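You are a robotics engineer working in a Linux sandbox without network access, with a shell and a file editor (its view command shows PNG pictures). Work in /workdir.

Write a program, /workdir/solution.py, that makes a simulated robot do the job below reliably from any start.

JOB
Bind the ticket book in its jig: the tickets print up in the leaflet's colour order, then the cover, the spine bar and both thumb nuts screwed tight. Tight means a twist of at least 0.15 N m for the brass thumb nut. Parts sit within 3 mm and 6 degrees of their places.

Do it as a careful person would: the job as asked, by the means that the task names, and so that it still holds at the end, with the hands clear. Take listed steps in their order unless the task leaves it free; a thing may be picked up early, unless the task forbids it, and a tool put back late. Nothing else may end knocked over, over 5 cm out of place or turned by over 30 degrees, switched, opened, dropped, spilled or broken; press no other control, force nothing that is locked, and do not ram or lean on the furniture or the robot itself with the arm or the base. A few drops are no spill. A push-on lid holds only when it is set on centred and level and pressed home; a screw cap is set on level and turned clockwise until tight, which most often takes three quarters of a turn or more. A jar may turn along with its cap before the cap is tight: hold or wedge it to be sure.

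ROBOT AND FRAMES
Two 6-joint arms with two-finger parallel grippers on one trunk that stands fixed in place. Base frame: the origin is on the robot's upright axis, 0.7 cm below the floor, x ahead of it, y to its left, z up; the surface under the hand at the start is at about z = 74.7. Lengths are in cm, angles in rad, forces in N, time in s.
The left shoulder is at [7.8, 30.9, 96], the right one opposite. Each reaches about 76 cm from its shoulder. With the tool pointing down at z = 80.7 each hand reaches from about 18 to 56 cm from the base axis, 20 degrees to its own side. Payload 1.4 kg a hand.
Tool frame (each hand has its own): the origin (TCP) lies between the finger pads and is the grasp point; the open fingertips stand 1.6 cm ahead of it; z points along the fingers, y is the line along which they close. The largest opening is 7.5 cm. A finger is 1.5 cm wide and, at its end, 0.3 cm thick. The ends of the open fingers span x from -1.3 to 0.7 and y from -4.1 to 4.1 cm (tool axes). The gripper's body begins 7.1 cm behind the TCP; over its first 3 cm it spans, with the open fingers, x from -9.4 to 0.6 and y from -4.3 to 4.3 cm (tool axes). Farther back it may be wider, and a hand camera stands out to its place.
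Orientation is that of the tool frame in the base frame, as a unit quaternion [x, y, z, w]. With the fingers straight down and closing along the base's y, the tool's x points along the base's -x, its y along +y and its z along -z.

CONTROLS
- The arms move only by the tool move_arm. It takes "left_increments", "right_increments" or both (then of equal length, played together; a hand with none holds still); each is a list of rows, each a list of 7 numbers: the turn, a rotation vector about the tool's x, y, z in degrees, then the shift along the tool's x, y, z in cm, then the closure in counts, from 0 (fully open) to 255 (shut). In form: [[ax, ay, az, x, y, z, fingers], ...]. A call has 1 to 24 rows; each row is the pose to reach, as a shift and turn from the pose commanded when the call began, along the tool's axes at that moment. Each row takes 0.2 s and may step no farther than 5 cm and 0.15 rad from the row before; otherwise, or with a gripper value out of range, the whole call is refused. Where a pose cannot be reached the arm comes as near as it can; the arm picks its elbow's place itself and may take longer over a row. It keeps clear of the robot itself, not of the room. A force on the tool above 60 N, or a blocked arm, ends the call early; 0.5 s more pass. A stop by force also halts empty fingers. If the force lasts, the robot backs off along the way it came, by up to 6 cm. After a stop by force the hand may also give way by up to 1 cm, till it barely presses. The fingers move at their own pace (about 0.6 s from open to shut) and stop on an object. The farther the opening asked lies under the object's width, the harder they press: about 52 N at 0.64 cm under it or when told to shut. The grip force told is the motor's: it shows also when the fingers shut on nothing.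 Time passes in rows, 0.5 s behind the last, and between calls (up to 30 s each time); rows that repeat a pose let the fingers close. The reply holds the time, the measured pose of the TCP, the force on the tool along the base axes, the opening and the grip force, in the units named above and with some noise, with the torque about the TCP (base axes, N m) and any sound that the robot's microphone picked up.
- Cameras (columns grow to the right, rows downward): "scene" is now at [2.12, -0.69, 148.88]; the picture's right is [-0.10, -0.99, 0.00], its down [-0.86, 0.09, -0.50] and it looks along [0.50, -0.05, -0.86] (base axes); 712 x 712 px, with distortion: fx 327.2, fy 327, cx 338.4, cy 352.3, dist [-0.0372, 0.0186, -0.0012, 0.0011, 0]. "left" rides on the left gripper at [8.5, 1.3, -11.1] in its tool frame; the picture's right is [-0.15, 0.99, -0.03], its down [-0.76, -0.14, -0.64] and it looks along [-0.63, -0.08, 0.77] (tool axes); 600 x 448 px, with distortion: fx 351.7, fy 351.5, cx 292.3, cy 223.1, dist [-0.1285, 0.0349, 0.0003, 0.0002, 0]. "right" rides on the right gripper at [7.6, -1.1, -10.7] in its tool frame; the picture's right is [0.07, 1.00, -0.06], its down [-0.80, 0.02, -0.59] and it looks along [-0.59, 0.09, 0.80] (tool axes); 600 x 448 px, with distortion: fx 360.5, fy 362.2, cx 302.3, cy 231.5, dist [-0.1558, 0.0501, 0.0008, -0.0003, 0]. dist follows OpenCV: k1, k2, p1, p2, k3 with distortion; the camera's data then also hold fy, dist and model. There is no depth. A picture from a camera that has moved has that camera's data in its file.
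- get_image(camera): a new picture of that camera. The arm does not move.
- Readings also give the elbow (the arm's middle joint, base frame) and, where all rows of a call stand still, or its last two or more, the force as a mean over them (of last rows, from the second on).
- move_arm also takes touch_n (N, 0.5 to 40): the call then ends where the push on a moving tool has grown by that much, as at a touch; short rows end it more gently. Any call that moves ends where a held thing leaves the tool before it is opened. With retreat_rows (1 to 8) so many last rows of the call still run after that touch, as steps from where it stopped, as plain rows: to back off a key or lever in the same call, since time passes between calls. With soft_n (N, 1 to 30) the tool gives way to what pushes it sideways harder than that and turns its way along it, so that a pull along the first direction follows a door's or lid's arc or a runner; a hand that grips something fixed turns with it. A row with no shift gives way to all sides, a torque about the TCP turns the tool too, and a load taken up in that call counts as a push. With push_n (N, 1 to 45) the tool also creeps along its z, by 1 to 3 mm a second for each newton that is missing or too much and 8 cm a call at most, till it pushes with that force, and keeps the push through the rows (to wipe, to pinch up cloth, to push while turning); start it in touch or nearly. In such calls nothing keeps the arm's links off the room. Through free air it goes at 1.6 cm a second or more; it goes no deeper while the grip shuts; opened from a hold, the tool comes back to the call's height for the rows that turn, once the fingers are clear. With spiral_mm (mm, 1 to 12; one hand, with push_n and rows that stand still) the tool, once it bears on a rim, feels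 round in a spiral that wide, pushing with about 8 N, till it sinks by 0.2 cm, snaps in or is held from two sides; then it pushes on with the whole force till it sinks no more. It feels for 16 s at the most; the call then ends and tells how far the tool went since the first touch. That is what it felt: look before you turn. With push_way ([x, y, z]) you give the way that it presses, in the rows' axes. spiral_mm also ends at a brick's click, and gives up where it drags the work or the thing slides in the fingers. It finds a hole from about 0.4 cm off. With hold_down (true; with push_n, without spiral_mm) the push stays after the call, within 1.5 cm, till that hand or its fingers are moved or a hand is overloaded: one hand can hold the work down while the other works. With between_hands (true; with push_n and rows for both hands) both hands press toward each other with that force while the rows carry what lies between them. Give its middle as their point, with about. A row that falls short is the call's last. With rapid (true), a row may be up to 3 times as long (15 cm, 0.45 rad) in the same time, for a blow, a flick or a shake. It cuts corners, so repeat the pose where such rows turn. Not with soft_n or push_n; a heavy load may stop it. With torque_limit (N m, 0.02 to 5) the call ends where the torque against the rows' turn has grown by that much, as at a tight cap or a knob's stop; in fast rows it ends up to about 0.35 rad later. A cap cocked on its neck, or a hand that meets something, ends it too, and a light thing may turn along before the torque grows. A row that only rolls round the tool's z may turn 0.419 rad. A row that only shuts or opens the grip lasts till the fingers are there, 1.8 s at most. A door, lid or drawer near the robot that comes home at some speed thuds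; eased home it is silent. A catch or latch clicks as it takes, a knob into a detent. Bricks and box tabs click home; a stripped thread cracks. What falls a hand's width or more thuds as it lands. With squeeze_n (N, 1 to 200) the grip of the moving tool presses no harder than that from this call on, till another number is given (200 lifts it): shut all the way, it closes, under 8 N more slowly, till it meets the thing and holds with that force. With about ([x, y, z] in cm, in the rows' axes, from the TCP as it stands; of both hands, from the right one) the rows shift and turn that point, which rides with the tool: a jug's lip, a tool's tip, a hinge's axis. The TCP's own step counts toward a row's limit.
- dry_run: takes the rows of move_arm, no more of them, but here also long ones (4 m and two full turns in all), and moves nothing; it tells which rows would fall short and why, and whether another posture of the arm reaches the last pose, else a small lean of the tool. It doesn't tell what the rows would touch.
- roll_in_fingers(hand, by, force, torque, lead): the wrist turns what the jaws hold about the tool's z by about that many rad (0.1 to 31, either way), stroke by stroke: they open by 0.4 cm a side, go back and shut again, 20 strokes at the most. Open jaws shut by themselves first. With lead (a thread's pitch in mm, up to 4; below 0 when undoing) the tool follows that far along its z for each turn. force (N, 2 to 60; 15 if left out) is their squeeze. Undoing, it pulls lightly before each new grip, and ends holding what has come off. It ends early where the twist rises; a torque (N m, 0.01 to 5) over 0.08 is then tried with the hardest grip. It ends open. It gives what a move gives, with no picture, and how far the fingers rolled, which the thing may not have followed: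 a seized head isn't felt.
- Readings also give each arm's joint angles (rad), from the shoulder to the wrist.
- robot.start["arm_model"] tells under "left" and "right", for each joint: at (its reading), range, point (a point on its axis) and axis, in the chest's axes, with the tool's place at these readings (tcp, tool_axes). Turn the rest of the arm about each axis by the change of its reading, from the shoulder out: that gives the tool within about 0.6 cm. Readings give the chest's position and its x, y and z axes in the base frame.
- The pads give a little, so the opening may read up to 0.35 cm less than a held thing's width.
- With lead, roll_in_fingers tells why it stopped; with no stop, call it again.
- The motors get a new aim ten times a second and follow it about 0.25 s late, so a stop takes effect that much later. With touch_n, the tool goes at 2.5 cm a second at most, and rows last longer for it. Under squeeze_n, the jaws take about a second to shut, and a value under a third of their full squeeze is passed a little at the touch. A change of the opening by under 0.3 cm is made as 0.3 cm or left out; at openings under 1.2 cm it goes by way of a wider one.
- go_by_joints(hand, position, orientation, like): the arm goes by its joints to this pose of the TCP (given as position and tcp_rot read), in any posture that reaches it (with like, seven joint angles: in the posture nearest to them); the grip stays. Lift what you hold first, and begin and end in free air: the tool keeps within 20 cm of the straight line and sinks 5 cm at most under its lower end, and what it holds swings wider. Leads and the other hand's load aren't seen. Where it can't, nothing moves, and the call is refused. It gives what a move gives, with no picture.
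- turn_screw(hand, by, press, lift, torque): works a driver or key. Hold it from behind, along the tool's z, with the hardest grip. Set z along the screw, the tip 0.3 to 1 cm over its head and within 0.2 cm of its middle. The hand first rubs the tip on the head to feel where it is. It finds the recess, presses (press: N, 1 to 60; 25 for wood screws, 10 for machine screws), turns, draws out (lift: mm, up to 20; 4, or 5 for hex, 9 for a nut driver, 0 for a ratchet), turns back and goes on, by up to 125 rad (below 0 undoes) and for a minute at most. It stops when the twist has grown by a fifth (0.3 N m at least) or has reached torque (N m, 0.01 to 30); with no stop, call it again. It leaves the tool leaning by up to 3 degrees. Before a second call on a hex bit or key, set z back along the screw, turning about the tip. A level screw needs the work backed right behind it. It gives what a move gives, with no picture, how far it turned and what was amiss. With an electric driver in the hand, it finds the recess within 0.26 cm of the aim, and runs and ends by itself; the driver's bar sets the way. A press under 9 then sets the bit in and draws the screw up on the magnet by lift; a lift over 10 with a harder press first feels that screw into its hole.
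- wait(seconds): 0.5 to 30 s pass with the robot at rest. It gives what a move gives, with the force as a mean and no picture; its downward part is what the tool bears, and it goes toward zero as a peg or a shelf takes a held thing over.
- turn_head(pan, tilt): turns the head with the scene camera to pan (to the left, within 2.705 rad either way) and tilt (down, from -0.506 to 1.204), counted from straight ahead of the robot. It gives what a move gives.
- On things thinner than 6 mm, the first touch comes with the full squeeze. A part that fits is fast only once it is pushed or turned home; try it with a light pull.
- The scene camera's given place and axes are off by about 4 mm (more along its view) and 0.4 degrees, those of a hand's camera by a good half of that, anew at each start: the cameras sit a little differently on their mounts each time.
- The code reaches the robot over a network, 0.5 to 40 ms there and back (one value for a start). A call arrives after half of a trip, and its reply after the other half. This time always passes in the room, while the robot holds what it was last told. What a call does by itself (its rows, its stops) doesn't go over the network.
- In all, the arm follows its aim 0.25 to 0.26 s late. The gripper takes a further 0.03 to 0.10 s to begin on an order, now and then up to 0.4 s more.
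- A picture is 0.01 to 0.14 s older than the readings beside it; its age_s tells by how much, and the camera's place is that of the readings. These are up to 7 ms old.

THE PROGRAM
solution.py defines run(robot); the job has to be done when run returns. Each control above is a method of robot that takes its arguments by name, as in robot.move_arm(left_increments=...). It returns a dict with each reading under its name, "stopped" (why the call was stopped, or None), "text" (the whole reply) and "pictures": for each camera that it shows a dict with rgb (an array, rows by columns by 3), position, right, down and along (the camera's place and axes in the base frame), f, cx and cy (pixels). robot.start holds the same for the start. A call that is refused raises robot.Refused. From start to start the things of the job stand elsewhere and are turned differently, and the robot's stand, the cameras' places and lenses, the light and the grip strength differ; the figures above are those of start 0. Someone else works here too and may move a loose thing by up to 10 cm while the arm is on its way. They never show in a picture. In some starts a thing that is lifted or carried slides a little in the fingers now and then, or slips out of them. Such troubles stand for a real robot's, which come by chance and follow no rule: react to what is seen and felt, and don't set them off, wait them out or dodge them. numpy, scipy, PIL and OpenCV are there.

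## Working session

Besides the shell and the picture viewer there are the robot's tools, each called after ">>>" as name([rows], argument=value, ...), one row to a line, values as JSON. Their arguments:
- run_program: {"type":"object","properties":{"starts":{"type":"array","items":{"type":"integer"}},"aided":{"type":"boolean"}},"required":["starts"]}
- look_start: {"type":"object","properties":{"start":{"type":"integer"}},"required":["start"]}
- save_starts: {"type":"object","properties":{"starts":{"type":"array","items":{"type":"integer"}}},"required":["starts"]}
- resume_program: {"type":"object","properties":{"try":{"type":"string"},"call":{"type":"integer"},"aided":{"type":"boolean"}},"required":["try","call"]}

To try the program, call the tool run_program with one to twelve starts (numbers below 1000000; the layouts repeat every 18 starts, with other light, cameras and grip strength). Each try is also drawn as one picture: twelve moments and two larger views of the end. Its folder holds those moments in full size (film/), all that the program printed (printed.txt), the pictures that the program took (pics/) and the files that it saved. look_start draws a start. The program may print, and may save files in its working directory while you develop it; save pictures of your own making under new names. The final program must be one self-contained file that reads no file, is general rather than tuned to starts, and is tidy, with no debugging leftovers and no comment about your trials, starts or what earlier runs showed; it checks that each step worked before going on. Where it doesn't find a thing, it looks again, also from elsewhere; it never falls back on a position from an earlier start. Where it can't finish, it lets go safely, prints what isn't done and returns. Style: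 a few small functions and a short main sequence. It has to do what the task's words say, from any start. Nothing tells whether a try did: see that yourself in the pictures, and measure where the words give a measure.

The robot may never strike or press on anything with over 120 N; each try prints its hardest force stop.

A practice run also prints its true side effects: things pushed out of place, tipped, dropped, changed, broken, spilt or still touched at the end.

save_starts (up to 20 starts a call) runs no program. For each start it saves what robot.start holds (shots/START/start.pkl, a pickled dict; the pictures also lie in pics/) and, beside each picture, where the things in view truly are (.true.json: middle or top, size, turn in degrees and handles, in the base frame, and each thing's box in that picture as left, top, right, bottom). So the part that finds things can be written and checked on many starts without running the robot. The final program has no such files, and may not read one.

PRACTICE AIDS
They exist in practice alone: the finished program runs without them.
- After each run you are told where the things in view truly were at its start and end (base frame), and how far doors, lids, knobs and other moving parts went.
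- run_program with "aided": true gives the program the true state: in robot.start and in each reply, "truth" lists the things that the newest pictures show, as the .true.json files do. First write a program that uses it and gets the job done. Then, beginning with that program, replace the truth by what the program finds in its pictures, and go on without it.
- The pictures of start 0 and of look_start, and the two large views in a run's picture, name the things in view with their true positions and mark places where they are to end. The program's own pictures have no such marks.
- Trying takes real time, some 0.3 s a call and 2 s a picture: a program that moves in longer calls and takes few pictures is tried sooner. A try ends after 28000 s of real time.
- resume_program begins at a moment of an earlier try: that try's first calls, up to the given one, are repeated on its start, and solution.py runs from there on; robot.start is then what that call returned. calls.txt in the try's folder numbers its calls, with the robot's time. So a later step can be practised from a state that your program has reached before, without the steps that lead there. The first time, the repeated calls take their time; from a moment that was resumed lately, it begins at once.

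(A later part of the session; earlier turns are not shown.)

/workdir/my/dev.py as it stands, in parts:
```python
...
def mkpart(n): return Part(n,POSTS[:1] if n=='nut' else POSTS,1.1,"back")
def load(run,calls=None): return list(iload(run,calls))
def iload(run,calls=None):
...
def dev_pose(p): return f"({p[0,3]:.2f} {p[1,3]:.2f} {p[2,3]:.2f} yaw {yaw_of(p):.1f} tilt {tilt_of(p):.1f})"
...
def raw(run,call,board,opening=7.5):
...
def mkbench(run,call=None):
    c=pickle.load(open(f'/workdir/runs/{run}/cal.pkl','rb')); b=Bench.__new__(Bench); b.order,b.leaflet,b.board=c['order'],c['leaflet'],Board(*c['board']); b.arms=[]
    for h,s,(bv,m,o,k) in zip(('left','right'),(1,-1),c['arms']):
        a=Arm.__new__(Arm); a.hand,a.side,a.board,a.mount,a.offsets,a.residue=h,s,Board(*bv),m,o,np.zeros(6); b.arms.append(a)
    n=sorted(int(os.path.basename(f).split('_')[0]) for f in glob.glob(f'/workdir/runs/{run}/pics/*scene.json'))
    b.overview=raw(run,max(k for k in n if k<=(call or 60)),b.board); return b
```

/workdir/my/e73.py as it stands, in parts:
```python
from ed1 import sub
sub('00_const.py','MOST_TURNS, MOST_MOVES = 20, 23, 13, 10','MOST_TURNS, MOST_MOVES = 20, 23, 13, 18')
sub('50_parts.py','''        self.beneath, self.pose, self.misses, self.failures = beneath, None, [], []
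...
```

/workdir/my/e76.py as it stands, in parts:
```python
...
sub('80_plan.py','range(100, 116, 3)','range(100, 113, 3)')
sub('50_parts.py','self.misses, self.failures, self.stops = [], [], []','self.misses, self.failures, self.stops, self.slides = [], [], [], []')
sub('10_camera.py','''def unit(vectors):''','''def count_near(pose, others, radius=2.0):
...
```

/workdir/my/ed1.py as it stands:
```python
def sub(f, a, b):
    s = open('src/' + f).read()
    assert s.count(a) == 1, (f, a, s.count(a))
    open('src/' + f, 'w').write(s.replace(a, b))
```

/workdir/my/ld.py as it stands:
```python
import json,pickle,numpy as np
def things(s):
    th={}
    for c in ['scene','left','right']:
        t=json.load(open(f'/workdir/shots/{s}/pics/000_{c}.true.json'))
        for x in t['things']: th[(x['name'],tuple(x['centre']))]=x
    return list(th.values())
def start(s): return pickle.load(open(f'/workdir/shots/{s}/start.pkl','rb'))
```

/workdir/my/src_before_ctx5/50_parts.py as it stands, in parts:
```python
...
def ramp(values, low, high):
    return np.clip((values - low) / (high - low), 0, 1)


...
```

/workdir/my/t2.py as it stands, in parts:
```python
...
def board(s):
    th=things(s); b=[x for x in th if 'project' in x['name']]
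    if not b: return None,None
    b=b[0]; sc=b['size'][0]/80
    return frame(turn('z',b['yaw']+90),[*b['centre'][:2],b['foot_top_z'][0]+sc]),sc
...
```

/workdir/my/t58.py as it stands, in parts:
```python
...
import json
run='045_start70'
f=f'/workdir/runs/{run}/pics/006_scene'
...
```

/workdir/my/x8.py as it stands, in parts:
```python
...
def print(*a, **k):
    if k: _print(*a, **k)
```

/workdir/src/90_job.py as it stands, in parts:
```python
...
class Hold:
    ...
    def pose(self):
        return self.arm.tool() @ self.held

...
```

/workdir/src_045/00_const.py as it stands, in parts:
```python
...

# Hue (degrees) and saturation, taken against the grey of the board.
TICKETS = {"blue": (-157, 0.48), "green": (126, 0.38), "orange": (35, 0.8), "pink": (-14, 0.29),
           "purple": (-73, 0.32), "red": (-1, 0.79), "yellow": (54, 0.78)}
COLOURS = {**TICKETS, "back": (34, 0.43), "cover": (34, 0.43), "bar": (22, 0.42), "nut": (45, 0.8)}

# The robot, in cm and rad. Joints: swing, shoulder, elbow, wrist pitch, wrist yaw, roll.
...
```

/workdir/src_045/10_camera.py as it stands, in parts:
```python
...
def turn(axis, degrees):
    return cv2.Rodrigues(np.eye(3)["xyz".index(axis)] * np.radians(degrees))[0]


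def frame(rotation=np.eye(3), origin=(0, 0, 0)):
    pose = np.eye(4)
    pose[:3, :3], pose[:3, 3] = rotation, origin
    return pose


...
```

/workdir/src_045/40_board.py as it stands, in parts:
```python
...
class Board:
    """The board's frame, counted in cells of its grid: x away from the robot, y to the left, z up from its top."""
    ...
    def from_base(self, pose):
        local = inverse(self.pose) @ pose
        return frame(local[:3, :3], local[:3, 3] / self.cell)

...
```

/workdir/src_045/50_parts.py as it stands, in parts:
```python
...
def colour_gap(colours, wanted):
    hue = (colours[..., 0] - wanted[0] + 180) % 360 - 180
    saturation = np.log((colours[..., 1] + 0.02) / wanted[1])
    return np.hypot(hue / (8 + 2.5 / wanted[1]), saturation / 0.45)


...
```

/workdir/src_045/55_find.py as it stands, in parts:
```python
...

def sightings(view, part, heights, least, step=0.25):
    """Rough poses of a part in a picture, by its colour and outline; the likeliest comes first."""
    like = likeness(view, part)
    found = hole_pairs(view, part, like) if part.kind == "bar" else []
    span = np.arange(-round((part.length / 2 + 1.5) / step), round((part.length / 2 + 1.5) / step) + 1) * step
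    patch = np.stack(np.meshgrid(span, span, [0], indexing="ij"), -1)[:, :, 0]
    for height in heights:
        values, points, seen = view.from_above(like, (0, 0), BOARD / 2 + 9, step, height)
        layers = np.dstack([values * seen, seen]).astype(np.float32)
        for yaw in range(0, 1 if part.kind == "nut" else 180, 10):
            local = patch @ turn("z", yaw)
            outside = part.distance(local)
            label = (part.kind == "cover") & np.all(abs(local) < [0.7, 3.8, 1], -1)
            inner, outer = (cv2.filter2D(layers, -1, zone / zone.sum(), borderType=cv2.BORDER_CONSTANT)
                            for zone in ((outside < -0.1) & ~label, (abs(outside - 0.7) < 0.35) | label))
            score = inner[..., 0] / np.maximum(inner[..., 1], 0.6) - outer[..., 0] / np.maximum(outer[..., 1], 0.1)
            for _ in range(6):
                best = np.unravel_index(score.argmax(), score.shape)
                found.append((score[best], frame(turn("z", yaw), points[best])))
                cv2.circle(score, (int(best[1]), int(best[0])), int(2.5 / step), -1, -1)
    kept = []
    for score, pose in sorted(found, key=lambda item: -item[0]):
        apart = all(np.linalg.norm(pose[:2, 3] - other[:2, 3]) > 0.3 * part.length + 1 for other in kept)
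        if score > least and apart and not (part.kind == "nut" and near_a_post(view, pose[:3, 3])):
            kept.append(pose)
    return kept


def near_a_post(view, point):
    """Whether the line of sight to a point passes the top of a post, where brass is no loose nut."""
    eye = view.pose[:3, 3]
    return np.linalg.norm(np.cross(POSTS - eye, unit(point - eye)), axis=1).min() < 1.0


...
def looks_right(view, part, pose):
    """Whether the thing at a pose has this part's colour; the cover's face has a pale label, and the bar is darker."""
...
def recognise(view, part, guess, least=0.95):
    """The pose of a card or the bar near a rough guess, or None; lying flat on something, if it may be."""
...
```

>>> save_starts(starts=[1000,1001,1002,1003,1004,1005,1006,1007,1008,1009,1010,1011,1012,1013,1014,1015,1016,1017,1018,1019])

```text
shots/1000: start.pkl, pics/000_scene.true.json, pics/000_right.true.json, pics/000_left.true.json
shots/1001: start.pkl, pics/000_scene.true.json, pics/000_right.true.json, pics/000_left.true.json
shots/1002: start.pkl, pics/000_scene.true.json, pics/000_right.true.json, pics/000_left.true.json
shots/1003: start.pkl, pics/000_scene.true.json, pics/000_right.true.json, pics/000_left.true.json
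shots/1004: start.pkl, pics/000_scene.true.json, pics/000_right.true.json, pics/000_left.true.json
shots/1005: start.pkl, pics/000_scene.true.json, pics/000_right.true.json, pics/000_left.true.json
shots/1006: start.pkl, pics/000_scene.true.json, pics/000_right.true.json, pics/000_left.true.json
shots/1007: start.pkl, pics/000_scene.true.json, pics/000_right.true.json, pics/000_left.true.json
shots/1008: start.pkl, pics/000_scene.true.json, pics/000_right.true.json, pics/000_left.true.json
shots/1009: start.pkl, pics/000_scene.true.json, pics/000_right.true.json, pics/000_left.true.json
shots/1010: start.pkl, pics/000_scene.true.json, pics/000_right.true.json, pics/000_left.true.json
shots/1011: start.pkl, pics/000_scene.true.json, pics/000_right.true.json, pics/000_left.true.json
shots/1012: start.pkl, pics/000_scene.true.json, pics/000_right.true.json, pics/000_left.true.json
shots/1013: start.pkl, pics/000_scene.true.json, pics/000_right.true.json, pics/000_left.true.json
shots/1014: start.pkl, pics/000_scene.true.json, pics/000_right.true.json, pics/000_left.true.json
shots/1015: start.pkl, pics/000_scene.true.json, pics/000_right.true.json, pics/000_left.true.json
shots/1016: start.pkl, pics/000_scene.true.json, pics/000_right.true.json, pics/000_left.true.json
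shots/1017: start.pkl, pics/000_scene.true.json, pics/000_right.true.json, pics/000_left.true.json
shots/1018: start.pkl, pics/000_scene.true.json, pics/000_right.true.json, pics/000_left.true.json
shots/1019: start.pkl, pics/000_scene.true.json, pics/000_right.true.json, pics/000_left.true.json
```

```bash
cd /workdir; cat > my/t59.py <<'E'
from dev import *
import json
rows=[]; seen=set()
for d in sorted(glob.glob('/workdir/runs/0[23]*_start*'),reverse=True):
    s=int(d.split('start')[1])
    if s in seen or not os.path.exists(d+'/log.pkl') or not os.path.isdir(d+'/pics'): continue
    L=pickle.load(open(d+'/log.pkl','rb'))['views']; firsts={}
    for r in L:
        for n,p in r['marks']:
            if n!='nut': firsts.setdefault(n,(r['call'],p))
    if len(firsts)<8: continue
    seen.add(s)
    for v in iload(d.split('/')[-1],{c for c,_ in firsts.values()}):
        for n,(c,p) in firsts.items():
            if c==v.r['call']:
                looks_right(v,mkpart(n),p)
                if hasattr(v,'colours'): rows.append((s,n,*v.colours[0],*v.colours[1]))
pickle.dump(rows,open('/workdir/my/t59.pkl','wb')); print(len(seen))
for n in list(TICKETS)+['cover','bar']:
    a=np.array([r[2:5] for r in rows if r[1]==n]); g=colour_gap(a,COLOURS[n]); S=[r[0] for r in rows if r[1]==n]
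    print(n,len(a),'min',a.min(0),'med',np.median(a,0),'max',a.max(0),'worst',[(S[i],round(g[i],1),a[i]) for i in np.argsort(-g)[:2]])
E
python3 my/t59.py
```

```text
46
blue 46 min [-163.36    0.38    0.  ] med [-157.38    0.49    0.22] max [-151.59    0.6     0.41] worst [(31, np.float64(0.7), array([-162.1 ,    0.59,    0.2 ])), (28, np.float64(0.6), array([-162.2 ,    0.57,    0.06]))]
green 46 min [111.11   0.31  -0.11] med [127.53   0.38   0.15] max [138.88   0.46   0.34] worst [(12, np.float64(1.1), array([111.11,   0.43,   0.19])), (39, np.float64(0.9), array([138.88,   0.37,   0.32]))]
orange 46 min [28.89  0.46 -0.01] med [35.56  0.86  0.2 ] max [40.95  1.27  0.51] worst [(24, np.float64(1.2), array([40.95,  1.27,  0.08])), (53, np.float64(1.2), array([38.62,  0.46,  0.51]))]
pink 46 min [-39.48   0.11   0.35] med [-14.84   0.28   0.56] max [-1.51  0.39  0.73] worst [(34, np.float64(2.1), array([-30.52,   0.11,   0.6 ])), (40, np.float64(1.7), array([-39.48,   0.19,   0.61]))]
purple 46 min [-81.28   0.28   0.06] med [-72.2    0.32   0.28] max [-58.55   0.39   0.67] worst [(14, np.float64(0.9), array([-58.55,   0.31,   0.23])), (31, np.float64(0.7), array([-81.28,   0.39,   0.28]))]
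red 46 min [-12.23   0.67  -0.29] med [-1.25  0.8   0.03] max [9.27 0.93 0.28] worst [(23, np.float64(1.0), array([-12.23,   0.79,  -0.03])), (38, np.float64(1.0), array([ 9.01,  0.93, -0.12]))]
yellow 46 min [47.92  0.4   0.16] med [52.16  0.79  0.37] max [59.67  1.06  0.55] worst [(34, np.float64(1.5), array([59.67,  0.4 ,  0.42])), (8, np.float64(1.2), array([55.19,  0.43,  0.51]))]
cover 46 min [29.3   0.38 -0.36] med [34.1   0.47  0.18] max [38.91  0.55  0.42] worst [(13, np.float64(0.7), array([29.83,  0.55, -0.06])), (36, np.float64(0.6), array([33.01,  0.55,  0.09]))]
bar 46 min [18.62  0.14 -0.73] med [25.36  0.5  -0.3 ] max [34.26  0.63  0.43] worst [(17, np.float64(2.3), array([33.23,  0.14,  0.43])), (29, np.float64(1.0), array([26.56,  0.63, -0.4 ]))]
```

```bash
cd /workdir; cat > my/e81.py <<'E'
from ed1 import sub
sub('00_const.py','''# Hue (degrees) and saturation, taken against the grey of the board.
TICKETS = {"blue": (-157, 0.48), "green": (126, 0.38), "orange": (35, 0.8), "pink": (-14, 0.29),
           "purple": (-73, 0.32), "red": (-1, 0.79), "yellow": (54, 0.78)}
COLOURS = {**TICKETS, "back": (34, 0.43), "cover": (34, 0.43), "bar": (22, 0.42), "nut": (45, 0.8)}
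''','''# Hue (degrees) and saturation, taken against the grey of the board, and how much of it strong light may bleach out.
TICKETS = {"blue": (-157, 0.48, 0), "green": (126, 0.38, 0), "orange": (35, 0.8, 0.1), "pink": (-14, 0.29, 0.22),
           "purple": (-73, 0.32, 0), "red": (-1, 0.79, 0), "yellow": (54, 0.78, 0.18)}
COLOURS = {**TICKETS, "back": (34, 0.43, 0), "cover": (34, 0.43, 0), "bar": (22, 0.42, 0), "nut": (45, 0.8, 0)}
''')
sub('50_parts.py','''    hue = (colours[..., 0] - wanted[0] + 180) % 360 - 180
    saturation = np.log((colours[..., 1] + 0.02) / wanted[1])
    return np.hypot(hue / (8 + 2.5 / wanted[1]), saturation / 0.45)
''','''    """How far colours are from a wanted one; the bright among them may have been bleached."""
    hue, saturation, bleached = wanted
    tint = colours[..., 1] * np.exp(1j * np.radians(colours[..., 0] - hue))
    tint = tint + np.clip(saturation - tint.real, 0, bleached * ramp(colours[..., 2], 0.28, 0.45))
    return np.hypot(np.angle(tint, deg=True) / (8 + 2.5 / saturation), np.log((abs(tint) + 0.02) / saturation) / 0.45)
''')
E
PYTHONPATH=my python3 my/e81.py; grep -n "COLOURS\|TICKETS" src/*.py | cut -c1-150; cat > my/t60.py <<'E'
from dev import *
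import json, dev as D
src=open('/workdir/src/55_find.py').read()
exec(src[src.index('def sightings'):src.index('def near_a_post')].replace('kept.append(pose)','kept.append(pose); view.scores.append(score)').replace('kept = []','kept = []; view.scores = []'),D.__dict__)
NEW=dict(COLOURS)
def both(v,n,p,least=0.1):
    out=[]
    for new in (0,1):
        for k in COLOURS: COLOURS[k]=NEW[k][:2]+(NEW[k][2]*new,)
        part=mkpart(n); S=D.sightings(v,part,(0.7,),least)
        hit=[i for i,q in enumerate(S) if np.linalg.norm((q-p)[:2,3])<1.5]
        out+=[hit[0] if hit else 9, v.scores[hit[0]] if hit else 0, max([s for i,s in enumerate(v.scores) if i not in hit]+[0]), looks_right(v,part,p)]
    return out
rows=[]; seen=set(); wrong=[]
for d in sorted(glob.glob('/workdir/runs/0[23]*_start*'),reverse=True):
    s=int(d.split('start')[1]); run=d.split('/')[-1]
    if s in seen or not os.path.exists(d+'/log.pkl') or not os.path.isdir(d+'/pics'): continue
    L=pickle.load(open(d+'/log.pkl','rb'))['views']; firsts={}
    for r in L:
        for n,p in r['marks']:
            if n!='nut': firsts.setdefault(n,(r['call'],p))
    if len(firsts)<8: continue
    seen.add(s)
    for v in iload(run,{c for c,_ in firsts.values()}):
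        for n,(c,p) in firsts.items():
            if c==v.r['call']:
                if n in('pink','yellow','orange'): rows.append((s,n,*both(v,n,p)))
                if n!='bar':
                    ok=[k for k in list(TICKETS)+['cover'] if looks_right(v,mkpart(k),p)]
                    if ok!=[n]: wrong.append((s,n,ok))
    B=Board(*pickle.load(open(d+'/cal.pkl','rb'))['board'])
    c=sorted(int(os.path.basename(f).split('_')[0]) for f in glob.glob(d+'/pics/*scene.png'))[1]
    v=raw(run,c,B)
    for n in('pink','yellow','orange'): rows.append((s,'scene '+n,*both(v,n,firsts[n][1])))
print('wrong',wrong)
for n in sorted({r[1] for r in rows}):
    a=np.array([r[2:] for r in rows if r[1]==n],float); S=[r[0] for r in rows if r[1]==n]
    print(n,'not first',(a[:,0]>0).sum(),(a[:,4]>0).sum(),'lowest',np.sort(a[:,1])[:3],np.sort(a[:,5])[:3],'false',np.sort(a[:,2])[-2:],np.sort(a[:,6])[-2:],'biggest loss',np.sort(a[:,5]-a[:,1])[:3])
run='045_start70'; B=Board(44.5,-8.73,75.,-0.41,0.91); p=mkpart('pink')
for c in (511,515,523,1929,1933):
    v=raw(run,c,B); pose=B.from_base(frame(turn('z',-10),[40.8,-23.4,75.0])); pose[2,3]=1
    recognise(v,p,pose,1.12); print(c,np.array(both(v,'pink',v.fits[1]),float),looks_right(v,mkpart('purple'),v.fits[1]))
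E
time python3 my/t60.py
```

```text
src/00_const.py:25:TICKETS = {"blue": (-157, 0.48, 0), "green": (126, 0.38, 0), "orange": (35, 0.8, 0.1), "pink": (-14, 0.29, 0.22),
src/00_const.py:27:COLOURS = {**TICKETS, "back": (34, 0.43, 0), "cover": (34, 0.43, 0), "bar": (22, 0.42, 0), "nut": (45, 0.8, 0)}
src/55_find.py:14:    return (dark * ramp(-colour_gap(colours, COLOURS[part.name]), -1.9, -0.6)).astype(np.float32)
src/55_find.py:91:    gap = colour_gap(own, COLOURS[part.name])
src/55_find.py:94:    rivals = [part.beneath] if stacked else list(TICKETS) if part.kind == "ticket" else []
src/55_find.py:97:            and all(gap <= colour_gap(own, COLOURS[rival]) for rival in rivals))
src/55_find.py:192:    for panel in panels[:len(TICKETS)]:
src/55_find.py:195:        costs.append([colour_gap(describe_colour(ticket - blank), colour) for colour in TICKETS.values()])
src/55_find.py:201:    return [list(TICKETS)[i] for i in ticket], frame(turn("z", stance[3]) @ turn("y", stance[4]), stance[:3])
src/90_job.py:440:    bench, to_do = Bench(robot), parts_in_order(list(TICKETS))
wrong []
orange not first 0 0 lowest [0.7  0.75 0.79] [0.76 0.79 0.81] false [0.58 0.59] [0.64 0.7 ] biggest loss [0. 0. 0.]
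pink not first 1 0 lowest [0.   0.46 0.49] [0.73 0.77 0.8 ] false [0.6  0.65] [0.65 0.67] biggest loss [-0.07 -0.    0.  ]
scene orange not first 0 0 lowest [0.72 0.72 0.73] [0.71 0.72 0.81] false [0.77 0.81] [0.75 0.79] biggest loss [-0.01 -0.   -0.  ]
scene pink not first 0 1 lowest [0.65 0.69 0.72] [0.   0.64 0.72] false [0.45 0.46] [0.76 0.96] biggest loss [-0.89 -0.03 -0.02]
scene yellow not first 0 0 lowest [0.72 0.77 0.82] [0.72 0.76 0.84] false [0.46 0.47] [0.57 0.57] biggest loss [-0. -0. -0.]
yellow not first 0 0 lowest [0.39 0.47 0.8 ] [0.79 0.86 0.88] false [0.6  0.61] [0.61 0.63] biggest loss [-0.  0.  0.]
511 [9.   0.   0.   0.   0.   0.94 0.43 1.  ] False
515 [9.   0.   0.   0.   0.   0.92 0.42 1.  ] False
523 [0.   0.15 0.11 1.   0.   0.93 0.45 1.  ] False
1929 [9.   0.   0.   0.   0.   0.88 0.4  1.  ] False
1933 [9.   0.   0.   0.   0.   0.93 0.42 1.  ] False
real	3m22.147s
user	3m19.183s
sys	0m1.705s
```

```bash
cd /workdir; for s in 75 74; do echo $s; ls runs/045_start$s/pics/*.png | sed 's/.*\///;s/.png//' | sort -n | awk -F_ '$1>760' | sed 's/_left/L/;s/_right/R/;s/_scene/S/' | tr '\n' ' '; echo; done
```

```text
75
761L 764L 765L 767L 769L 771L 773L 778L 781S 784L 788L 790L 793L 795L 800L 803L 809L 810L 812L 814L 816L 818L 821L 826L 829S 832R 835R 839R 841R 843R 846R 851R 866L 869L 873L 875L 880L 882L 887L 893L 898L 899L 901L 903L 905L 907L 915L 925L 936L 946L 957L 968L 978L 989L 1004L 1012L 1022L 1034L 1045L 1056L 1073L 1081L 1093L 1101L 1110L 1119L 1123L 1133L 1137L 1146L 1150L 1158L 1163L 1175L 1182L 1191L 1217S 1222R 1225R 1231L 1233L 1236L 1238L 1243L 1249L 1252L 1253L 1255L 1257L 1259L 1260L 1262L 1264L 1265L 1268L 1269L 1271L 1273L 1275L 1277L 1278L 1280L 1283L 1284L 1290L 1291L 1293L 1295L 1297L 1305L 1319L 1331L 1342L 1354L 1365L 1375L 1390L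 1401L 1410L 1418L 1428L 1436L 1447L 1458L 1468L 1481L 1496L 
74
761L 772L 782L 791L 802L 814L 822L 835L 847L 859L 876L 893L 897L 914L 924L 936L 949L 959L 970L 981L 996S 1000L 1003L 1007L 1009L 1020L 1032L 1037L 1039L 1044L 1045L 1047L 1049L 1051L 1053L 1055L 1057L 1060L 1062L 1064L 1066L 1068L 1069L 1071L 1073L 1081L 1097L 1109L 1121L 1134L 1147L 1160L 1171L 1180L 1196L 1208L 1217L 1229L 1241L 1254L 1271L 1282L 1294L 
```

```bash
cd /workdir; python3 - <<'E'
import cv2,numpy as np,glob
out=[]
for run,cs in (('75',(1073,1093,1101,1110,1119,1123,1133,1146,1158,1175,1182,1191)),('74',(859,876,893,897,914,924))):
    for c in cs:
        im=cv2.imread(glob.glob(f'/workdir/runs/045_start{run}/pics/{c:03d}_*.png')[0])[60:330,170:440]
        im=cv2.resize(im,(210,210),interpolation=cv2.INTER_AREA); cv2.putText(im,f'{run}:{c}',(4,16),0,.5,(0,255,0),2); out.append(im)
cv2.imwrite('/workdir/my/m.png',np.vstack([np.hstack(out[i:i+6]) for i in range(0,len(out),6)]))
E
cat > my/t61.py <<'E'
from dev import *
import dev as D
src=open('/workdir/src/55_find.py').read()
exec(src[src.index('def sightings'):src.index('def near_a_post')].replace('kept.append(pose)','kept.append(pose); view.scores.append(score)').replace('kept = []','kept = []; view.scores = []'),D.__dict__)
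seen=set()
for d in sorted(glob.glob('/workdir/runs/0[23]*_start*'),reverse=True):
    s=int(d.split('start')[1]); run=d.split('/')[-1]
    if s in seen or not os.path.exists(d+'/log.pkl') or not os.path.isdir(d+'/pics'): continue
    L=pickle.load(open(d+'/log.pkl','rb'))['views']; firsts={}
    for r in L:
        for n,p in r['marks']:
            if n!='nut': firsts.setdefault(n,(r['call'],p))
    if len(firsts)<8: continue
    seen.add(s)
    B=Board(*pickle.load(open(d+'/cal.pkl','rb'))['board'])
    c=sorted(int(os.path.basename(f).split('_')[0]) for f in glob.glob(d+'/pics/*scene.png'))[1]
    v=raw(run,c,B); S=D.sightings(v,mkpart('pink'),(0.7,),0.12); p=firsts['pink'][1]
    if np.linalg.norm((S[0]-p)[:2,3])>1.5 or v.scores[1]>0.6: print(run,c,dev_pose(p),[(dev_pose(q),round(float(x),2)) for q,x in zip(S[:3],v.scores)])
E
python3 my/t61.py
```

```text
032_start42 6 (7.68 16.20 1.00 yaw 157.6 tilt 0.0) [('(8.00 16.75 0.70 yaw 160.0 tilt 0.0)', 0.93), ('(0.25 27.50 0.70 yaw 170.0 tilt 0.0)', 0.65), ('(-10.25 37.00 0.70 yaw 90.0 tilt 0.0)', 0.57)]
032_start41 6 (-4.88 -15.54 1.00 yaw -149.3 tilt 0.0) [('(-4.75 -15.25 0.70 yaw 30.0 tilt 0.0)', 0.95), ('(-24.50 -43.75 0.70 yaw 10.0 tilt 0.0)', 0.61), ('(-2.25 -19.75 0.70 yaw 30.0 tilt 0.0)', 0.43)]
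030_start23 6 (-4.88 -15.53 1.00 yaw -149.3 tilt 0.0) [('(-4.75 -15.75 0.70 yaw 30.0 tilt 0.0)', 0.98), ('(-24.50 -43.25 0.70 yaw 10.0 tilt 0.0)', 0.76), ('(-22.50 -48.00 0.70 yaw -0.0 tilt 0.0)', 0.44)]
030_start13 6 (-3.66 -17.44 1.00 yaw 22.1 tilt 0.0) [('(-4.25 -15.75 0.70 yaw 20.0 tilt 0.0)', 0.96), ('(-25.00 -44.50 0.70 yaw 10.0 tilt 0.0)', 0.46), ('(-2.25 -20.75 0.70 yaw 20.0 tilt 0.0)', 0.42)]
025_start5 6 (-4.87 -15.53 1.00 yaw -149.2 tilt 0.0) [('(-4.50 -15.75 0.70 yaw 30.0 tilt 0.0)', 0.96), ('(-24.75 -43.25 0.70 yaw 10.0 tilt 0.0)', 0.63), ('(-2.00 -20.25 0.70 yaw 30.0 tilt 0.0)', 0.42)]
```

View /workdir/my/m.png

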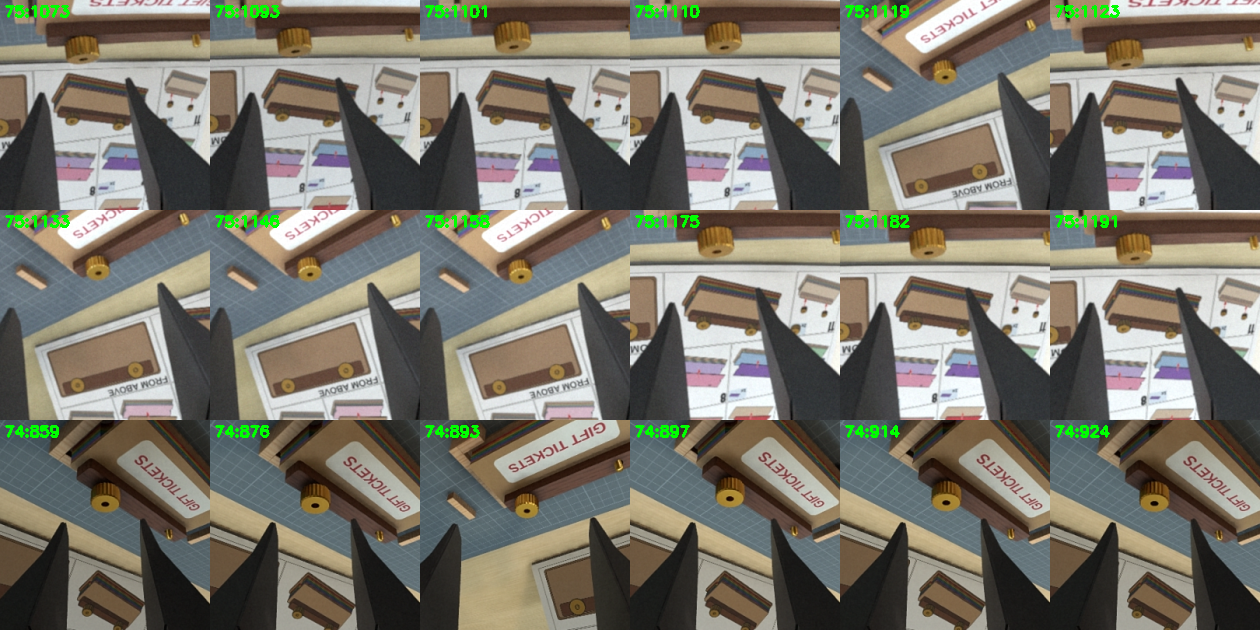

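```bash
cd /workdir; python3 - <<'E'
import glob,os
for run,cs in (('75',(1110,1123)),('74',(876,))):
    d=f'/workdir/runs/045_start{run}'
    P=sorted({int(os.path.basename(f).split('_')[0]) for f in glob.glob(d+'/pics/*.png')}-{0})
    C=[l.split() for l in open(d+'/calls.txt')]; G=[int(c[0]) for c in C if c[3]=='get_image']
    print(len(P),len(G))
    for c in cs:
        i=P.index(c); print(run,c,[(x[0],round(float(x[1])-float(y[1]),1),x[3][:4]) for x,y in zip(C[G[i]-1:G[i+1]],C[G[i]-2:])])
E
cat > solution.py <<'E'
def run(robot):
    s = robot.start
    print({k: s[k] for k in ("left_grip_width", "left_position", "left_contact_force", "left_gripper_force")})
    robot.get_image(camera="left")
E
sed -n '/^def turning_plan/,$p' src/80_plan.py | tail -12; sed -n '/    def look/,/^def /p' src/60_arm.py | head -40
```

```text
331 331
75 1110 [('1051', 0.0, 'get_'), ('1052', 2.0, 'move'), ('1053', 1.0, 'move'), ('1054', 1.5, 'move'), ('1055', 1.6, 'move'), ('1056', 1.3, 'move'), ('1057', 2.5, 'move'), ('1058', 0.8, 'go_b'), ('1059', 0.7, 'go_b'), ('1060', 0.1, 'get_')]
75 1123 [('1064', 0.0, 'get_'), ('1065', 1.4, 'move'), ('1066', 1.0, 'move'), ('1067', 0.7, 'go_b'), ('1068', 0.9, 'move'), ('1069', 1.4, 'move'), ('1070', 1.3, 'move'), ('1071', 1.4, 'move'), ('1072', 2.5, 'move'), ('1073', 0.8, 'go_b'), ('1074', 0.0, 'get_')]
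292 292
74 876 [('826', 0.0, 'get_'), ('827', 2.2, 'move'), ('828', 0.9, 'move'), ('829', 0.7, 'go_b'), ('830', 1.0, 'move'), ('831', 0.9, 'move'), ('832', 1.1, 'move'), ('833', 0.7, 'go_b'), ('834', 0.9, 'move'), ('835', 1.1, 'move'), ('836', 0.9, 'move'), ('837', 1.5, 'move'), ('838', 1.5, 'move'), ('839', 1.8, 'move'), ('840', 3.3, 'move'), ('841', 0.8, 'go_b'), ('842', 0.0, 'get_')]
def turning_plan(bench, nut):
    """The grasp that turns a nut on its post farthest in one stroke, and the yaws of that stroke."""
    options = []
    for grasp in (Grasp(arm, 90, lean) for arm in bench.arms for lean in (0, 12, 24, -12, -24, -34, -44)):
        yaws = bearing(grasp.arm, nut.posts[0]) - grasp.way + np.arange(112.5, -113, -7.5)
        easy = [bench.strain(grasp.arm, grasp_pose(nut, nut.home @ frame(turn("z", yaw)), grasp)) < 0.4 for yaw in yaws]
        runs = np.split(yaws, np.flatnonzero(np.logical_not(easy)))
        stroke = max(runs, key=len)[1:]
        stroke = stroke[max(len(stroke) - STROKE_ROWS, 0) // 2:][:STROKE_ROWS]
        options.append((len(stroke) - abs(grasp.lean) / 8, grasp, stroke))
    return max(options, key=first)[1:]
    def look(self):
        """A picture from this hand, placed by the grid; it also corrects where the tool is taken to be."""
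        view = self.snap()
        self.hide_gripper(view)
        expected = view.pose = self.tool() @ self.camera_in_tool()
        view.placed = locate_on_grid(view, 0.6) and np.all(abs(twist_between(expected, view.pose)) < SURPRISE)
        if view.placed:
            modelled = self.board.from_base(self.true_pose(self.q, self.offsets))
            self.residue = twist_between(modelled, view.pose @ inverse(self.camera_in_tool()))
        else:
            view.pose = expected
        dev_view(self, view, expected)  # DEV
        return view


# ---------------------------------------------------------------- calibration

def mount_by_fingers(views, mount):
```

>>> resume_program(try="045_start75", call=1054)

```text
start 75: the program ran to its end; ended at 1274 s after 1 calls; force stops 0; side effects: the hand isn't clear of tbook purple; picture: runs/047_start75/film.png
truly, at the start (base frame, cm): red gift ticket middle [58.5, -25.8, 75.3], turned 73.0 degrees; orange gift ticket middle [59.8, -11.0, 75.3], turned -104.0 degrees; yellow gift ticket middle [48.2, -25.2, 75.3], turned 95.0 degrees; green gift ticket middle [61.3, 32.8, 75.3], turned 99.0 degrees; blue gift ticket middle [61.1, 18.9, 75.3], turned 80.0 degrees; purple gift ticket middle [49.7, 33.1, 75.3], turned -125.0 degrees; pink gift ticket middle [49.2, 19.5, 75.3], turned 86.0 degrees; ticket book cover middle [48.6, -11.1, 75.3], turned -79.0 degrees; spine bar middle [54.9, 21.6, 74.8], turned 102.0 degrees; brass thumb nut middle [41.8, -19.7, 74.9], turned -132.0 degrees; brass thumb nut middle [38.4, -2.3, 74.9], turned -165.0 degrees; grey project board middle [52.9, 4.0, 74.7], turned -92.0 degrees; ticket book back middle [57.7, 3.8, 76.8], turned -92.0 degrees
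truly, at the end (base frame, cm): red gift ticket middle [57.8, 3.8, 75.5], turned -92.0 degrees; orange gift ticket middle [57.6, 3.8, 75.7], turned -92.0 degrees; yellow gift ticket middle [57.7, 3.8, 75.9], turned -92.0 degrees; green gift ticket middle [57.7, 3.8, 76.1], turned -92.0 degrees; blue gift ticket middle [57.7, 3.8, 76.3], turned -92.0 degrees; purple gift ticket middle [57.7, 3.8, 76.4], turned -92.0 degrees; pink gift ticket middle [57.7, 3.8, 76.6], turned -92.0 degrees; ticket book cover middle [57.7, 3.8, 76.9], turned -92.0 degrees; spine bar middle [59.5, 3.7, 77.4], turned 88.0 degrees; brass thumb nut middle [59.4, 0.4, 78.2], turned -76.0 degrees; brass thumb nut middle [38.5, -2.3, 74.9], turned -165.0 degrees; ticket book back middle [57.7, 3.8, 76.8], turned -92.0 degrees; grey project board middle [53.0, 4.0, 74.7], turned -92.0 degrees; ticket book leaflet middle [84.4, -0.1, 86.7], turned -101.0 degrees
{'left_grip_width': 0.0, 'left_position': [60.04, -0.51, 80.68], 'left_contact_force': [4.5, -4.2, 0.4], 'left_gripper_force': 42.5}
```

>>> resume_program(try="045_start74", call=837)

```text
start 74: the program ran to its end; ended at 928 s after 1 calls; force stops 0; side effects: tbook nut1 is still touched; picture: runs/048_start74/film.png
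truly, at the start (base frame, cm): red gift ticket middle [38.2, -22.6, 76.5], turned -90.0 degrees; orange gift ticket middle [39.1, -8.7, 76.5], turned 88.0 degrees; yellow gift ticket middle [54.1, 20.4, 76.5], turned 91.0 degrees; green gift ticket middle [50.7, -9.9, 76.5], turned -102.0 degrees; blue gift ticket middle [48.9, -23.6, 76.5], turned 99.0 degrees; purple gift ticket middle [43.9, 36.7, 76.5], turned -115.0 degrees; pink gift ticket middle [55.6, 35.5, 76.5], turned -102.0 degrees; ticket book cover middle [42.6, 21.9, 76.5], turned -89.0 degrees; spine bar middle [55.6, -11.3, 76.0], turned 76.0 degrees; brass thumb nut middle [39.3, 39.7, 76.1], turned 95.0 degrees; brass thumb nut middle [29.3, -28.6, 76.1], turned 120.0 degrees; grey project board middle [45.2, 6.2, 75.9], turned -96.0 degrees; ticket book back middle [50.0, 5.7, 78.0], turned -96.0 degrees
truly, at the end (base frame, cm): red gift ticket middle [50.2, 5.6, 77.3], turned -96.0 degrees; orange gift ticket middle [50.3, 5.6, 77.4], turned -96.0 degrees; yellow gift ticket middle [50.3, 5.6, 77.6], turned -96.0 degrees; green gift ticket middle [50.4, 5.6, 77.8], turned -96.0 degrees; blue gift ticket middle [50.4, 5.6, 78.0], turned -96.0 degrees; purple gift ticket middle [50.5, 5.6, 78.2], turned -96.0 degrees; pink gift ticket middle [50.6, 5.6, 78.3], turned -96.0 degrees; ticket book cover middle [50.6, 5.6, 78.5], turned -96.0 degrees; spine bar middle [52.5, 5.4, 78.5], turned 84.0 degrees; brass thumb nut middle [39.3, 39.7, 76.1], turned 95.0 degrees; brass thumb nut middle [52.4, 2.0, 79.5], turned -132.0 degrees; ticket book back middle [50.5, 5.6, 78.5], turned -96.0 degrees; grey project board middle [45.2, 6.2, 75.9], turned -96.0 degrees; ticket book leaflet middle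 [76.1, 13.2, 87.9], turned -93.0 degrees
{'left_grip_width': 0.0, 'left_position': [51.77, 0.93, 82.15], 'left_contact_force': [2.3, -2.4, 0.6], 'left_gripper_force': 39.3}
```

```bash
cd /workdir; cp my/final_045.py solution.py; ls runs/048_start74/pics runs/047_start75/pics | tail -12 | tr '\n' ' '; python3 - <<'E'
import cv2,numpy as np,glob,os
out=[]
F=[glob.glob(f'/workdir/runs/045_start74/pics/{c}_*.png')[0] for c in (791,802,814,822,835,847,859,876,897,914)]+[sorted(glob.glob(f'/workdir/runs/{r}/pics/*left.png'))[-1] for r in ('048_start74','047_start75')]
for f in F:
    im=cv2.imread(f)[0:300,170:490]; cv2.putText(im,os.path.basename(f)[:4],(4,16),0,.5,(0,255,0),2); out.append(im)
cv2.imwrite('/workdir/my/m.png',np.vstack([np.hstack(out[i:i+4]) for i in range(0,len(out),4)]))
C=[l.split() for l in open('/workdir/runs/045_start74/calls.txt')]
print(' '.join(f"{float(x[1])-float(y[1]):.1f}" if x[3]=='move_arm' else 'j' if x[3][1]=='o' else f'\n[{x[0]}]' for x,y in zip(C[720:945],C[719:])))
E
```

```text
runs/047_start75/pics: 1118_left.json 1118_left.png  runs/048_start74/pics: 895_left.json 895_left.png 4.9 0.7 1.7 5.4 1.0 
[726] 2.2 0.9 1.3 4.9 0.7 1.8 5.3 1.0 
[735] 2.0 0.9 1.5 4.9 0.7 2.2 5.3 0.9 
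[744] 2.0 1.0 j 0.9 1.3 4.9 0.8 1.3 5.4 1.0 
[755] 2.2 0.9 j 0.9 1.3 5.0 0.7 1.8 5.4 0.9 
[766] 2.0 1.3 4.9 0.7 2.2 5.3 0.9 
[774] 2.2 0.9 j 0.9 0.9 1.3 5.1 0.7 1.3 5.6 0.9 
[786] 2.1 0.9 j 0.9 1.1 1.5 5.0 0.7 1.3 5.3 0.9 
[798] 2.2 0.9 j 0.9 1.3 4.9 0.7 1.3 5.5 0.9 
[809] 2.2 0.9 j 0.9 1.0 1.1 j 0.9 0.9 0.9 1.5 5.0 0.7 1.3 5.3 0.9 
[826] 2.2 0.9 j 1.0 0.9 1.1 j 0.9 1.1 0.9 1.5 1.5 1.8 3.3 j 
[842] 3.0 3.4 j 
[846] 2.2 0.9 j 1.1 0.9 1.0 j 0.9 0.9 0.9 1.3 4.9 0.7 1.3 5.4 0.9 
[863] 2.1 0.9 1.3 4.9 0.8 1.7 5.3 0.9 
[872] 2.1 1.1 j 1.0 0.9 1.3 4.9 0.7 1.8 5.3 0.9 
[884] 2.0 0.9 j 0.9 0.9 0.9 1.5 4.9 0.8 2.1 5.3 0.9 
[897] 2.0 0.9 1.3 5.0 0.8 1.7 5.3 1.0 
[906] 2.1 0.9 j 0.9 1.3 5.7 0.7 1.3 5.4 0.9 
[917] 2.1 1.0 j 0.9 1.5 3.4 j 0.7 1.4 2.7 
[928] 2.0 0.9 j 0.9 1.3 1.2 j 0.7 1.7 2.1 j 4.0 j 
[942] 1.4 2.3 j
```

View /workdir/my/m.png

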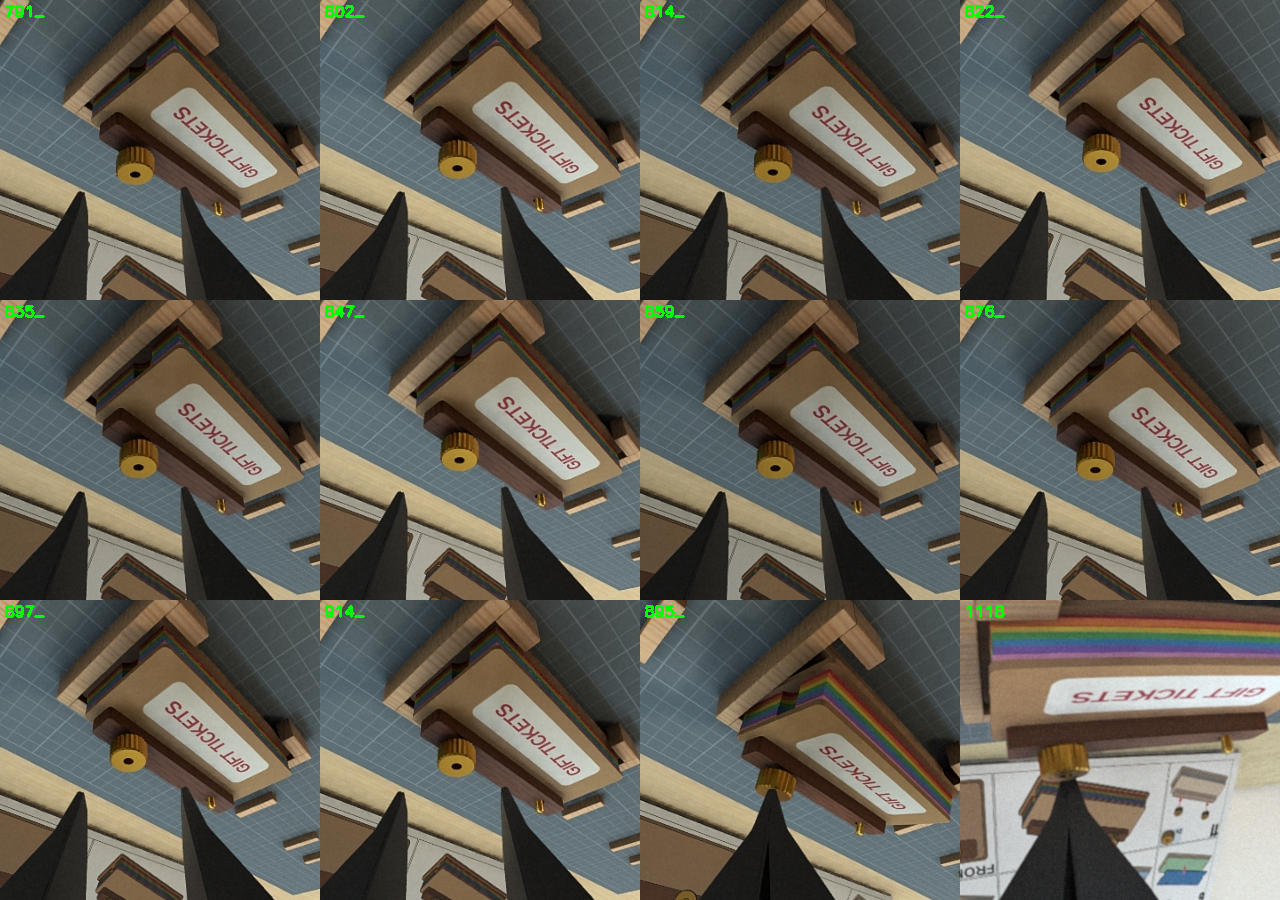

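```bash
cd /workdir; sed -n '/^def fit_nut/,/^# ---/p' src/55_find.py; sed -n '/    def rest/,/    def lift/p' src/60_arm.py; my/exp.sh "count=0"
```

```text
def fit_nut(views, guess, reach, counts, hole=0.0):
    """Fits a nut's middle, tilt and way of tilt to its outline; gives its pose and how clear the outline is.

    `hole` is the weight of the hole, which tells a nut on its face from one on its rim."""
    images = [brassiness(view) for view in views]

    def clearness(candidates, gap):
        tilt, way = np.radians(candidates[:, 3:].T)
        axes, total = np.c_[np.sin(tilt) * np.sin(way), -np.sin(tilt) * np.cos(way), np.cos(tilt)], 0
        for view, image in zip(views, images):
            pixels, outward = nut_outline(view, candidates[:, :3], axes)
            fall = sample(image, pixels - gap * outward) - sample(image, pixels + gap * outward)
            total += np.tanh(fall / 0.35).mean(1) + (hole and hole * hole_darkness(view, candidates[:, :3], axes))
        return total / len(views)

    tilt = np.degrees(np.arctan2(guess[2, 1], guess[2, 2]))
    values = np.r_[apply(guess, [0, 0, -0.5]), tilt, np.degrees(np.arctan2(guess[1, 0], guess[0, 0]))]
    values, _ = best_on_lattice(lambda c: clearness(c, 0.22), values, reach, counts, 2)
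    values, score = best_on_lattice(lambda c: clearness(c, 0.09), values, np.minimum(reach, [0.15] * 3 + [12, 20]),
                                    np.minimum(counts, 5), 3)
    return frame(turn("z", values[4]) @ turn("x", values[3]), values[:3]) @ frame(origin=[0, 0, 0.5]), score


# ---------------------------------------------------------------- the leaflet
    def rest(self):
        """Makes the place where the arm stands its commanded pose, from which all rows are counted."""
        pose = forward(self.side, self.q)
        with suppress(self.robot.Refused):
            self.note(self.robot.go_by_joints(hand=self.hand, position=pose[:3, 3].tolist(),
                                              orientation=Rot.from_matrix(pose[:3, :3]).as_quat().tolist(),
                                              like=self.reply[self.hand + "_joint angles"]))
            self.command = pose
        if self.command is not pose: dev("  REST REFUSED")  # DEV

    def send(self, poses, **options):
        """One call of move_arm through these commanded poses; gives the reason why it was stopped, or None."""
        steps = [inverse(self.command) @ pose for pose in poses]
        rows = [np.r_[Rot.from_matrix(step[:3, :3]).as_rotvec(degrees=True), step[:3, 3]].round(5).tolist()
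                + [self.closure] for step in steps]
        try:
            reply = self.robot.move_arm(**{self.hand + "_increments": rows}, **options)
        except self.robot.Refused as refusal:
            raise Trouble(f"a move was refused ({refusal})") from None
        self.note(reply)
        self.command, self.twist = poses[-1], reply[self.hand + "_torque"][2]
        if reply["stopped"]:
            dev("stopped", reply["stopped"], reply[self.hand + "_contact_force"], reply[self.hand + "_torque"])  # DEV
            self.command = forward(self.side, self.q)
            self.rest()
        return reply["stopped"]

    def play(self, path, **options):
        """Plays joint positions, one a row; a row that is too long is split. Tells whether it got through."""
        poses = [self.command]
        for q in path:
            step = twist_between(poses[-1], forward(self.side, q))
            count = int(max(np.linalg.norm(step[:3]) / 4.8, np.linalg.norm(step[3:]) / 0.148)) + 1
            poses += [nudged(poses[-1], step * (i + 1) / count) for i in range(count)]
        for begin in range(1, len(poses), 24):
            stopped = self.send(poses[begin:begin + 24], **options)
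            if stopped and not options:
                raise Trouble(stopped)
            if stopped:
                return False
        if abs(path[-1] - self.q).max() > 0.035:
            if abs(path[-1] - self.q).max() > 0.06: dev("  resync", (path[-1] - self.q) * 1000)  # DEV
            self.rest()
        return True

    def glide(self, *poses, stride=3.8):
        """Goes through poses by the joints, so that neither the hand nor what it holds sinks between them."""
        path = [self.q]
        for pose in poses:
            start, goal = path[-1], self.joints_for(pose)
            ends = [forward(self.side, q) for q in (start, goal)]
            step = twist_between(*ends)
            count = int(max(np.linalg.norm(step[:3]) / stride, np.linalg.norm(step[3:]) / 0.13)) + 1
            for share in np.arange(1, count + 1) / count:
                q = start + share * (goal - start)
                pose, jacobian = forward(self.side, q, True)
                dip = 6 * min(np.linalg.norm(pose[2, :3] - end[2, :3]) for end in ends)
                q[1] += max(ends[0][2, 3] + share * step[2] + dip - pose[2, 3], 0) / jacobian[2, 1]
                path.append(q)
        self.play(path[1:] + path[-1:])
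        self.rest()

    def travel(self, pose, height=TRAVEL_HEIGHT):
        """Goes up, across and down to a pose."""
        start, end = (within_reach(self, raised(p, height)) for p in (self.tool(), pose))
        self.glide(start, end, pose)

    def follow(self, poses, **options):
        """Keeps closely to a run of poses, one a row, by leading each joint as far as its friction holds it back."""
        path = np.array([self.q] + [self.joints_for(pose) for pose in poses])
        rows = path[1:] + FRICTION * np.clip(np.diff(path, axis=0) / 0.002, -1, 1)
        return self.play([*rows, rows[-1], path[-1]], **options)

    def lift(self):
```

>>> run_program(starts=[74,75], aided=true)

```text
start 74: the program ran to its end; ended at 54 s after 51 calls; force stops 0; side effects: none; picture: runs/049_start74/film.png
truly, at the start (base frame, cm): red gift ticket middle [38.2, -22.6, 76.5], turned -90.0 degrees; orange gift ticket middle [39.1, -8.7, 76.5], turned 88.0 degrees; yellow gift ticket middle [54.1, 20.4, 76.5], turned 91.0 degrees; green gift ticket middle [50.7, -9.9, 76.5], turned -102.0 degrees; blue gift ticket middle [48.9, -23.6, 76.5], turned 99.0 degrees; purple gift ticket middle [43.9, 36.7, 76.5], turned -115.0 degrees; pink gift ticket middle [55.6, 35.5, 76.5], turned -102.0 degrees; ticket book cover middle [42.6, 21.9, 76.5], turned -89.0 degrees; spine bar middle [55.6, -11.3, 76.0], turned 76.0 degrees; brass thumb nut middle [39.3, 39.7, 76.1], turned 95.0 degrees; brass thumb nut middle [29.3, -28.6, 76.1], turned 120.0 degrees; grey project board middle [45.2, 6.2, 75.9], turned -96.0 degrees; ticket book back middle [50.0, 5.7, 78.0], turned -96.0 degrees
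truly, at the end (base frame, cm): red gift ticket middle [38.2, -22.6, 76.5], turned -90.0 degrees; orange gift ticket middle [39.1, -8.7, 76.5], turned 88.0 degrees; yellow gift ticket middle [54.1, 20.4, 76.5], turned 91.0 degrees; green gift ticket middle [50.7, -9.9, 76.5], turned -102.0 degrees; blue gift ticket middle [48.9, -23.6, 76.5], turned 99.0 degrees; purple gift ticket middle [43.9, 36.7, 76.5], turned -115.0 degrees; pink gift ticket middle [55.6, 35.5, 76.5], turned -102.0 degrees; ticket book cover middle [42.6, 21.9, 76.5], turned -89.0 degrees; spine bar middle [55.6, -11.3, 76.0], turned 76.0 degrees; brass thumb nut middle [39.3, 39.7, 76.1], turned 95.0 degrees; brass thumb nut middle [29.3, -28.6, 76.1], turned 120.0 degrees

start 75: the program ran to its end; ended at 53 s after 50 calls; force stops 0; side effects: none; picture: runs/049_start75/film.png
truly, at the start (base frame, cm): red gift ticket middle [58.5, -25.8, 75.3], turned 73.0 degrees; orange gift ticket middle [59.8, -11.0, 75.3], turned -104.0 degrees; yellow gift ticket middle [48.2, -25.2, 75.3], turned 95.0 degrees; green gift ticket middle [61.3, 32.8, 75.3], turned 99.0 degrees; blue gift ticket middle [61.1, 18.9, 75.3], turned 80.0 degrees; purple gift ticket middle [49.7, 33.1, 75.3], turned -125.0 degrees; pink gift ticket middle [49.2, 19.5, 75.3], turned 86.0 degrees; ticket book cover middle [48.6, -11.1, 75.3], turned -79.0 degrees; spine bar middle [54.9, 21.6, 74.8], turned 102.0 degrees; brass thumb nut middle [41.8, -19.7, 74.9], turned -132.0 degrees; brass thumb nut middle [38.4, -2.3, 74.9], turned -165.0 degrees; grey project board middle [52.9, 4.0, 74.7], turned -92.0 degrees; ticket book back middle [57.7, 3.8, 76.8], turned -92.0 degrees
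truly, at the end (base frame, cm): red gift ticket middle [58.5, -25.8, 75.3], turned 73.0 degrees; orange gift ticket middle [59.8, -11.0, 75.3], turned -104.0 degrees; yellow gift ticket middle [48.2, -25.2, 75.3], turned 95.0 degrees; green gift ticket middle [61.3, 32.8, 75.3], turned 99.0 degrees; blue gift ticket middle [61.1, 18.9, 75.3], turned 80.0 degrees; purple gift ticket middle [49.7, 33.1, 75.3], turned -125.0 degrees; pink gift ticket middle [49.2, 19.5, 75.3], turned 86.0 degrees; ticket book cover middle [48.6, -11.1, 75.3], turned -79.0 degrees; spine bar middle [54.9, 21.6, 74.8], turned 102.0 degrees; brass thumb nut middle [41.8, -19.7, 74.9], turned -132.0 degrees; brass thumb nut middle [38.4, -2.3, 74.9], turned -165.0 degrees
```

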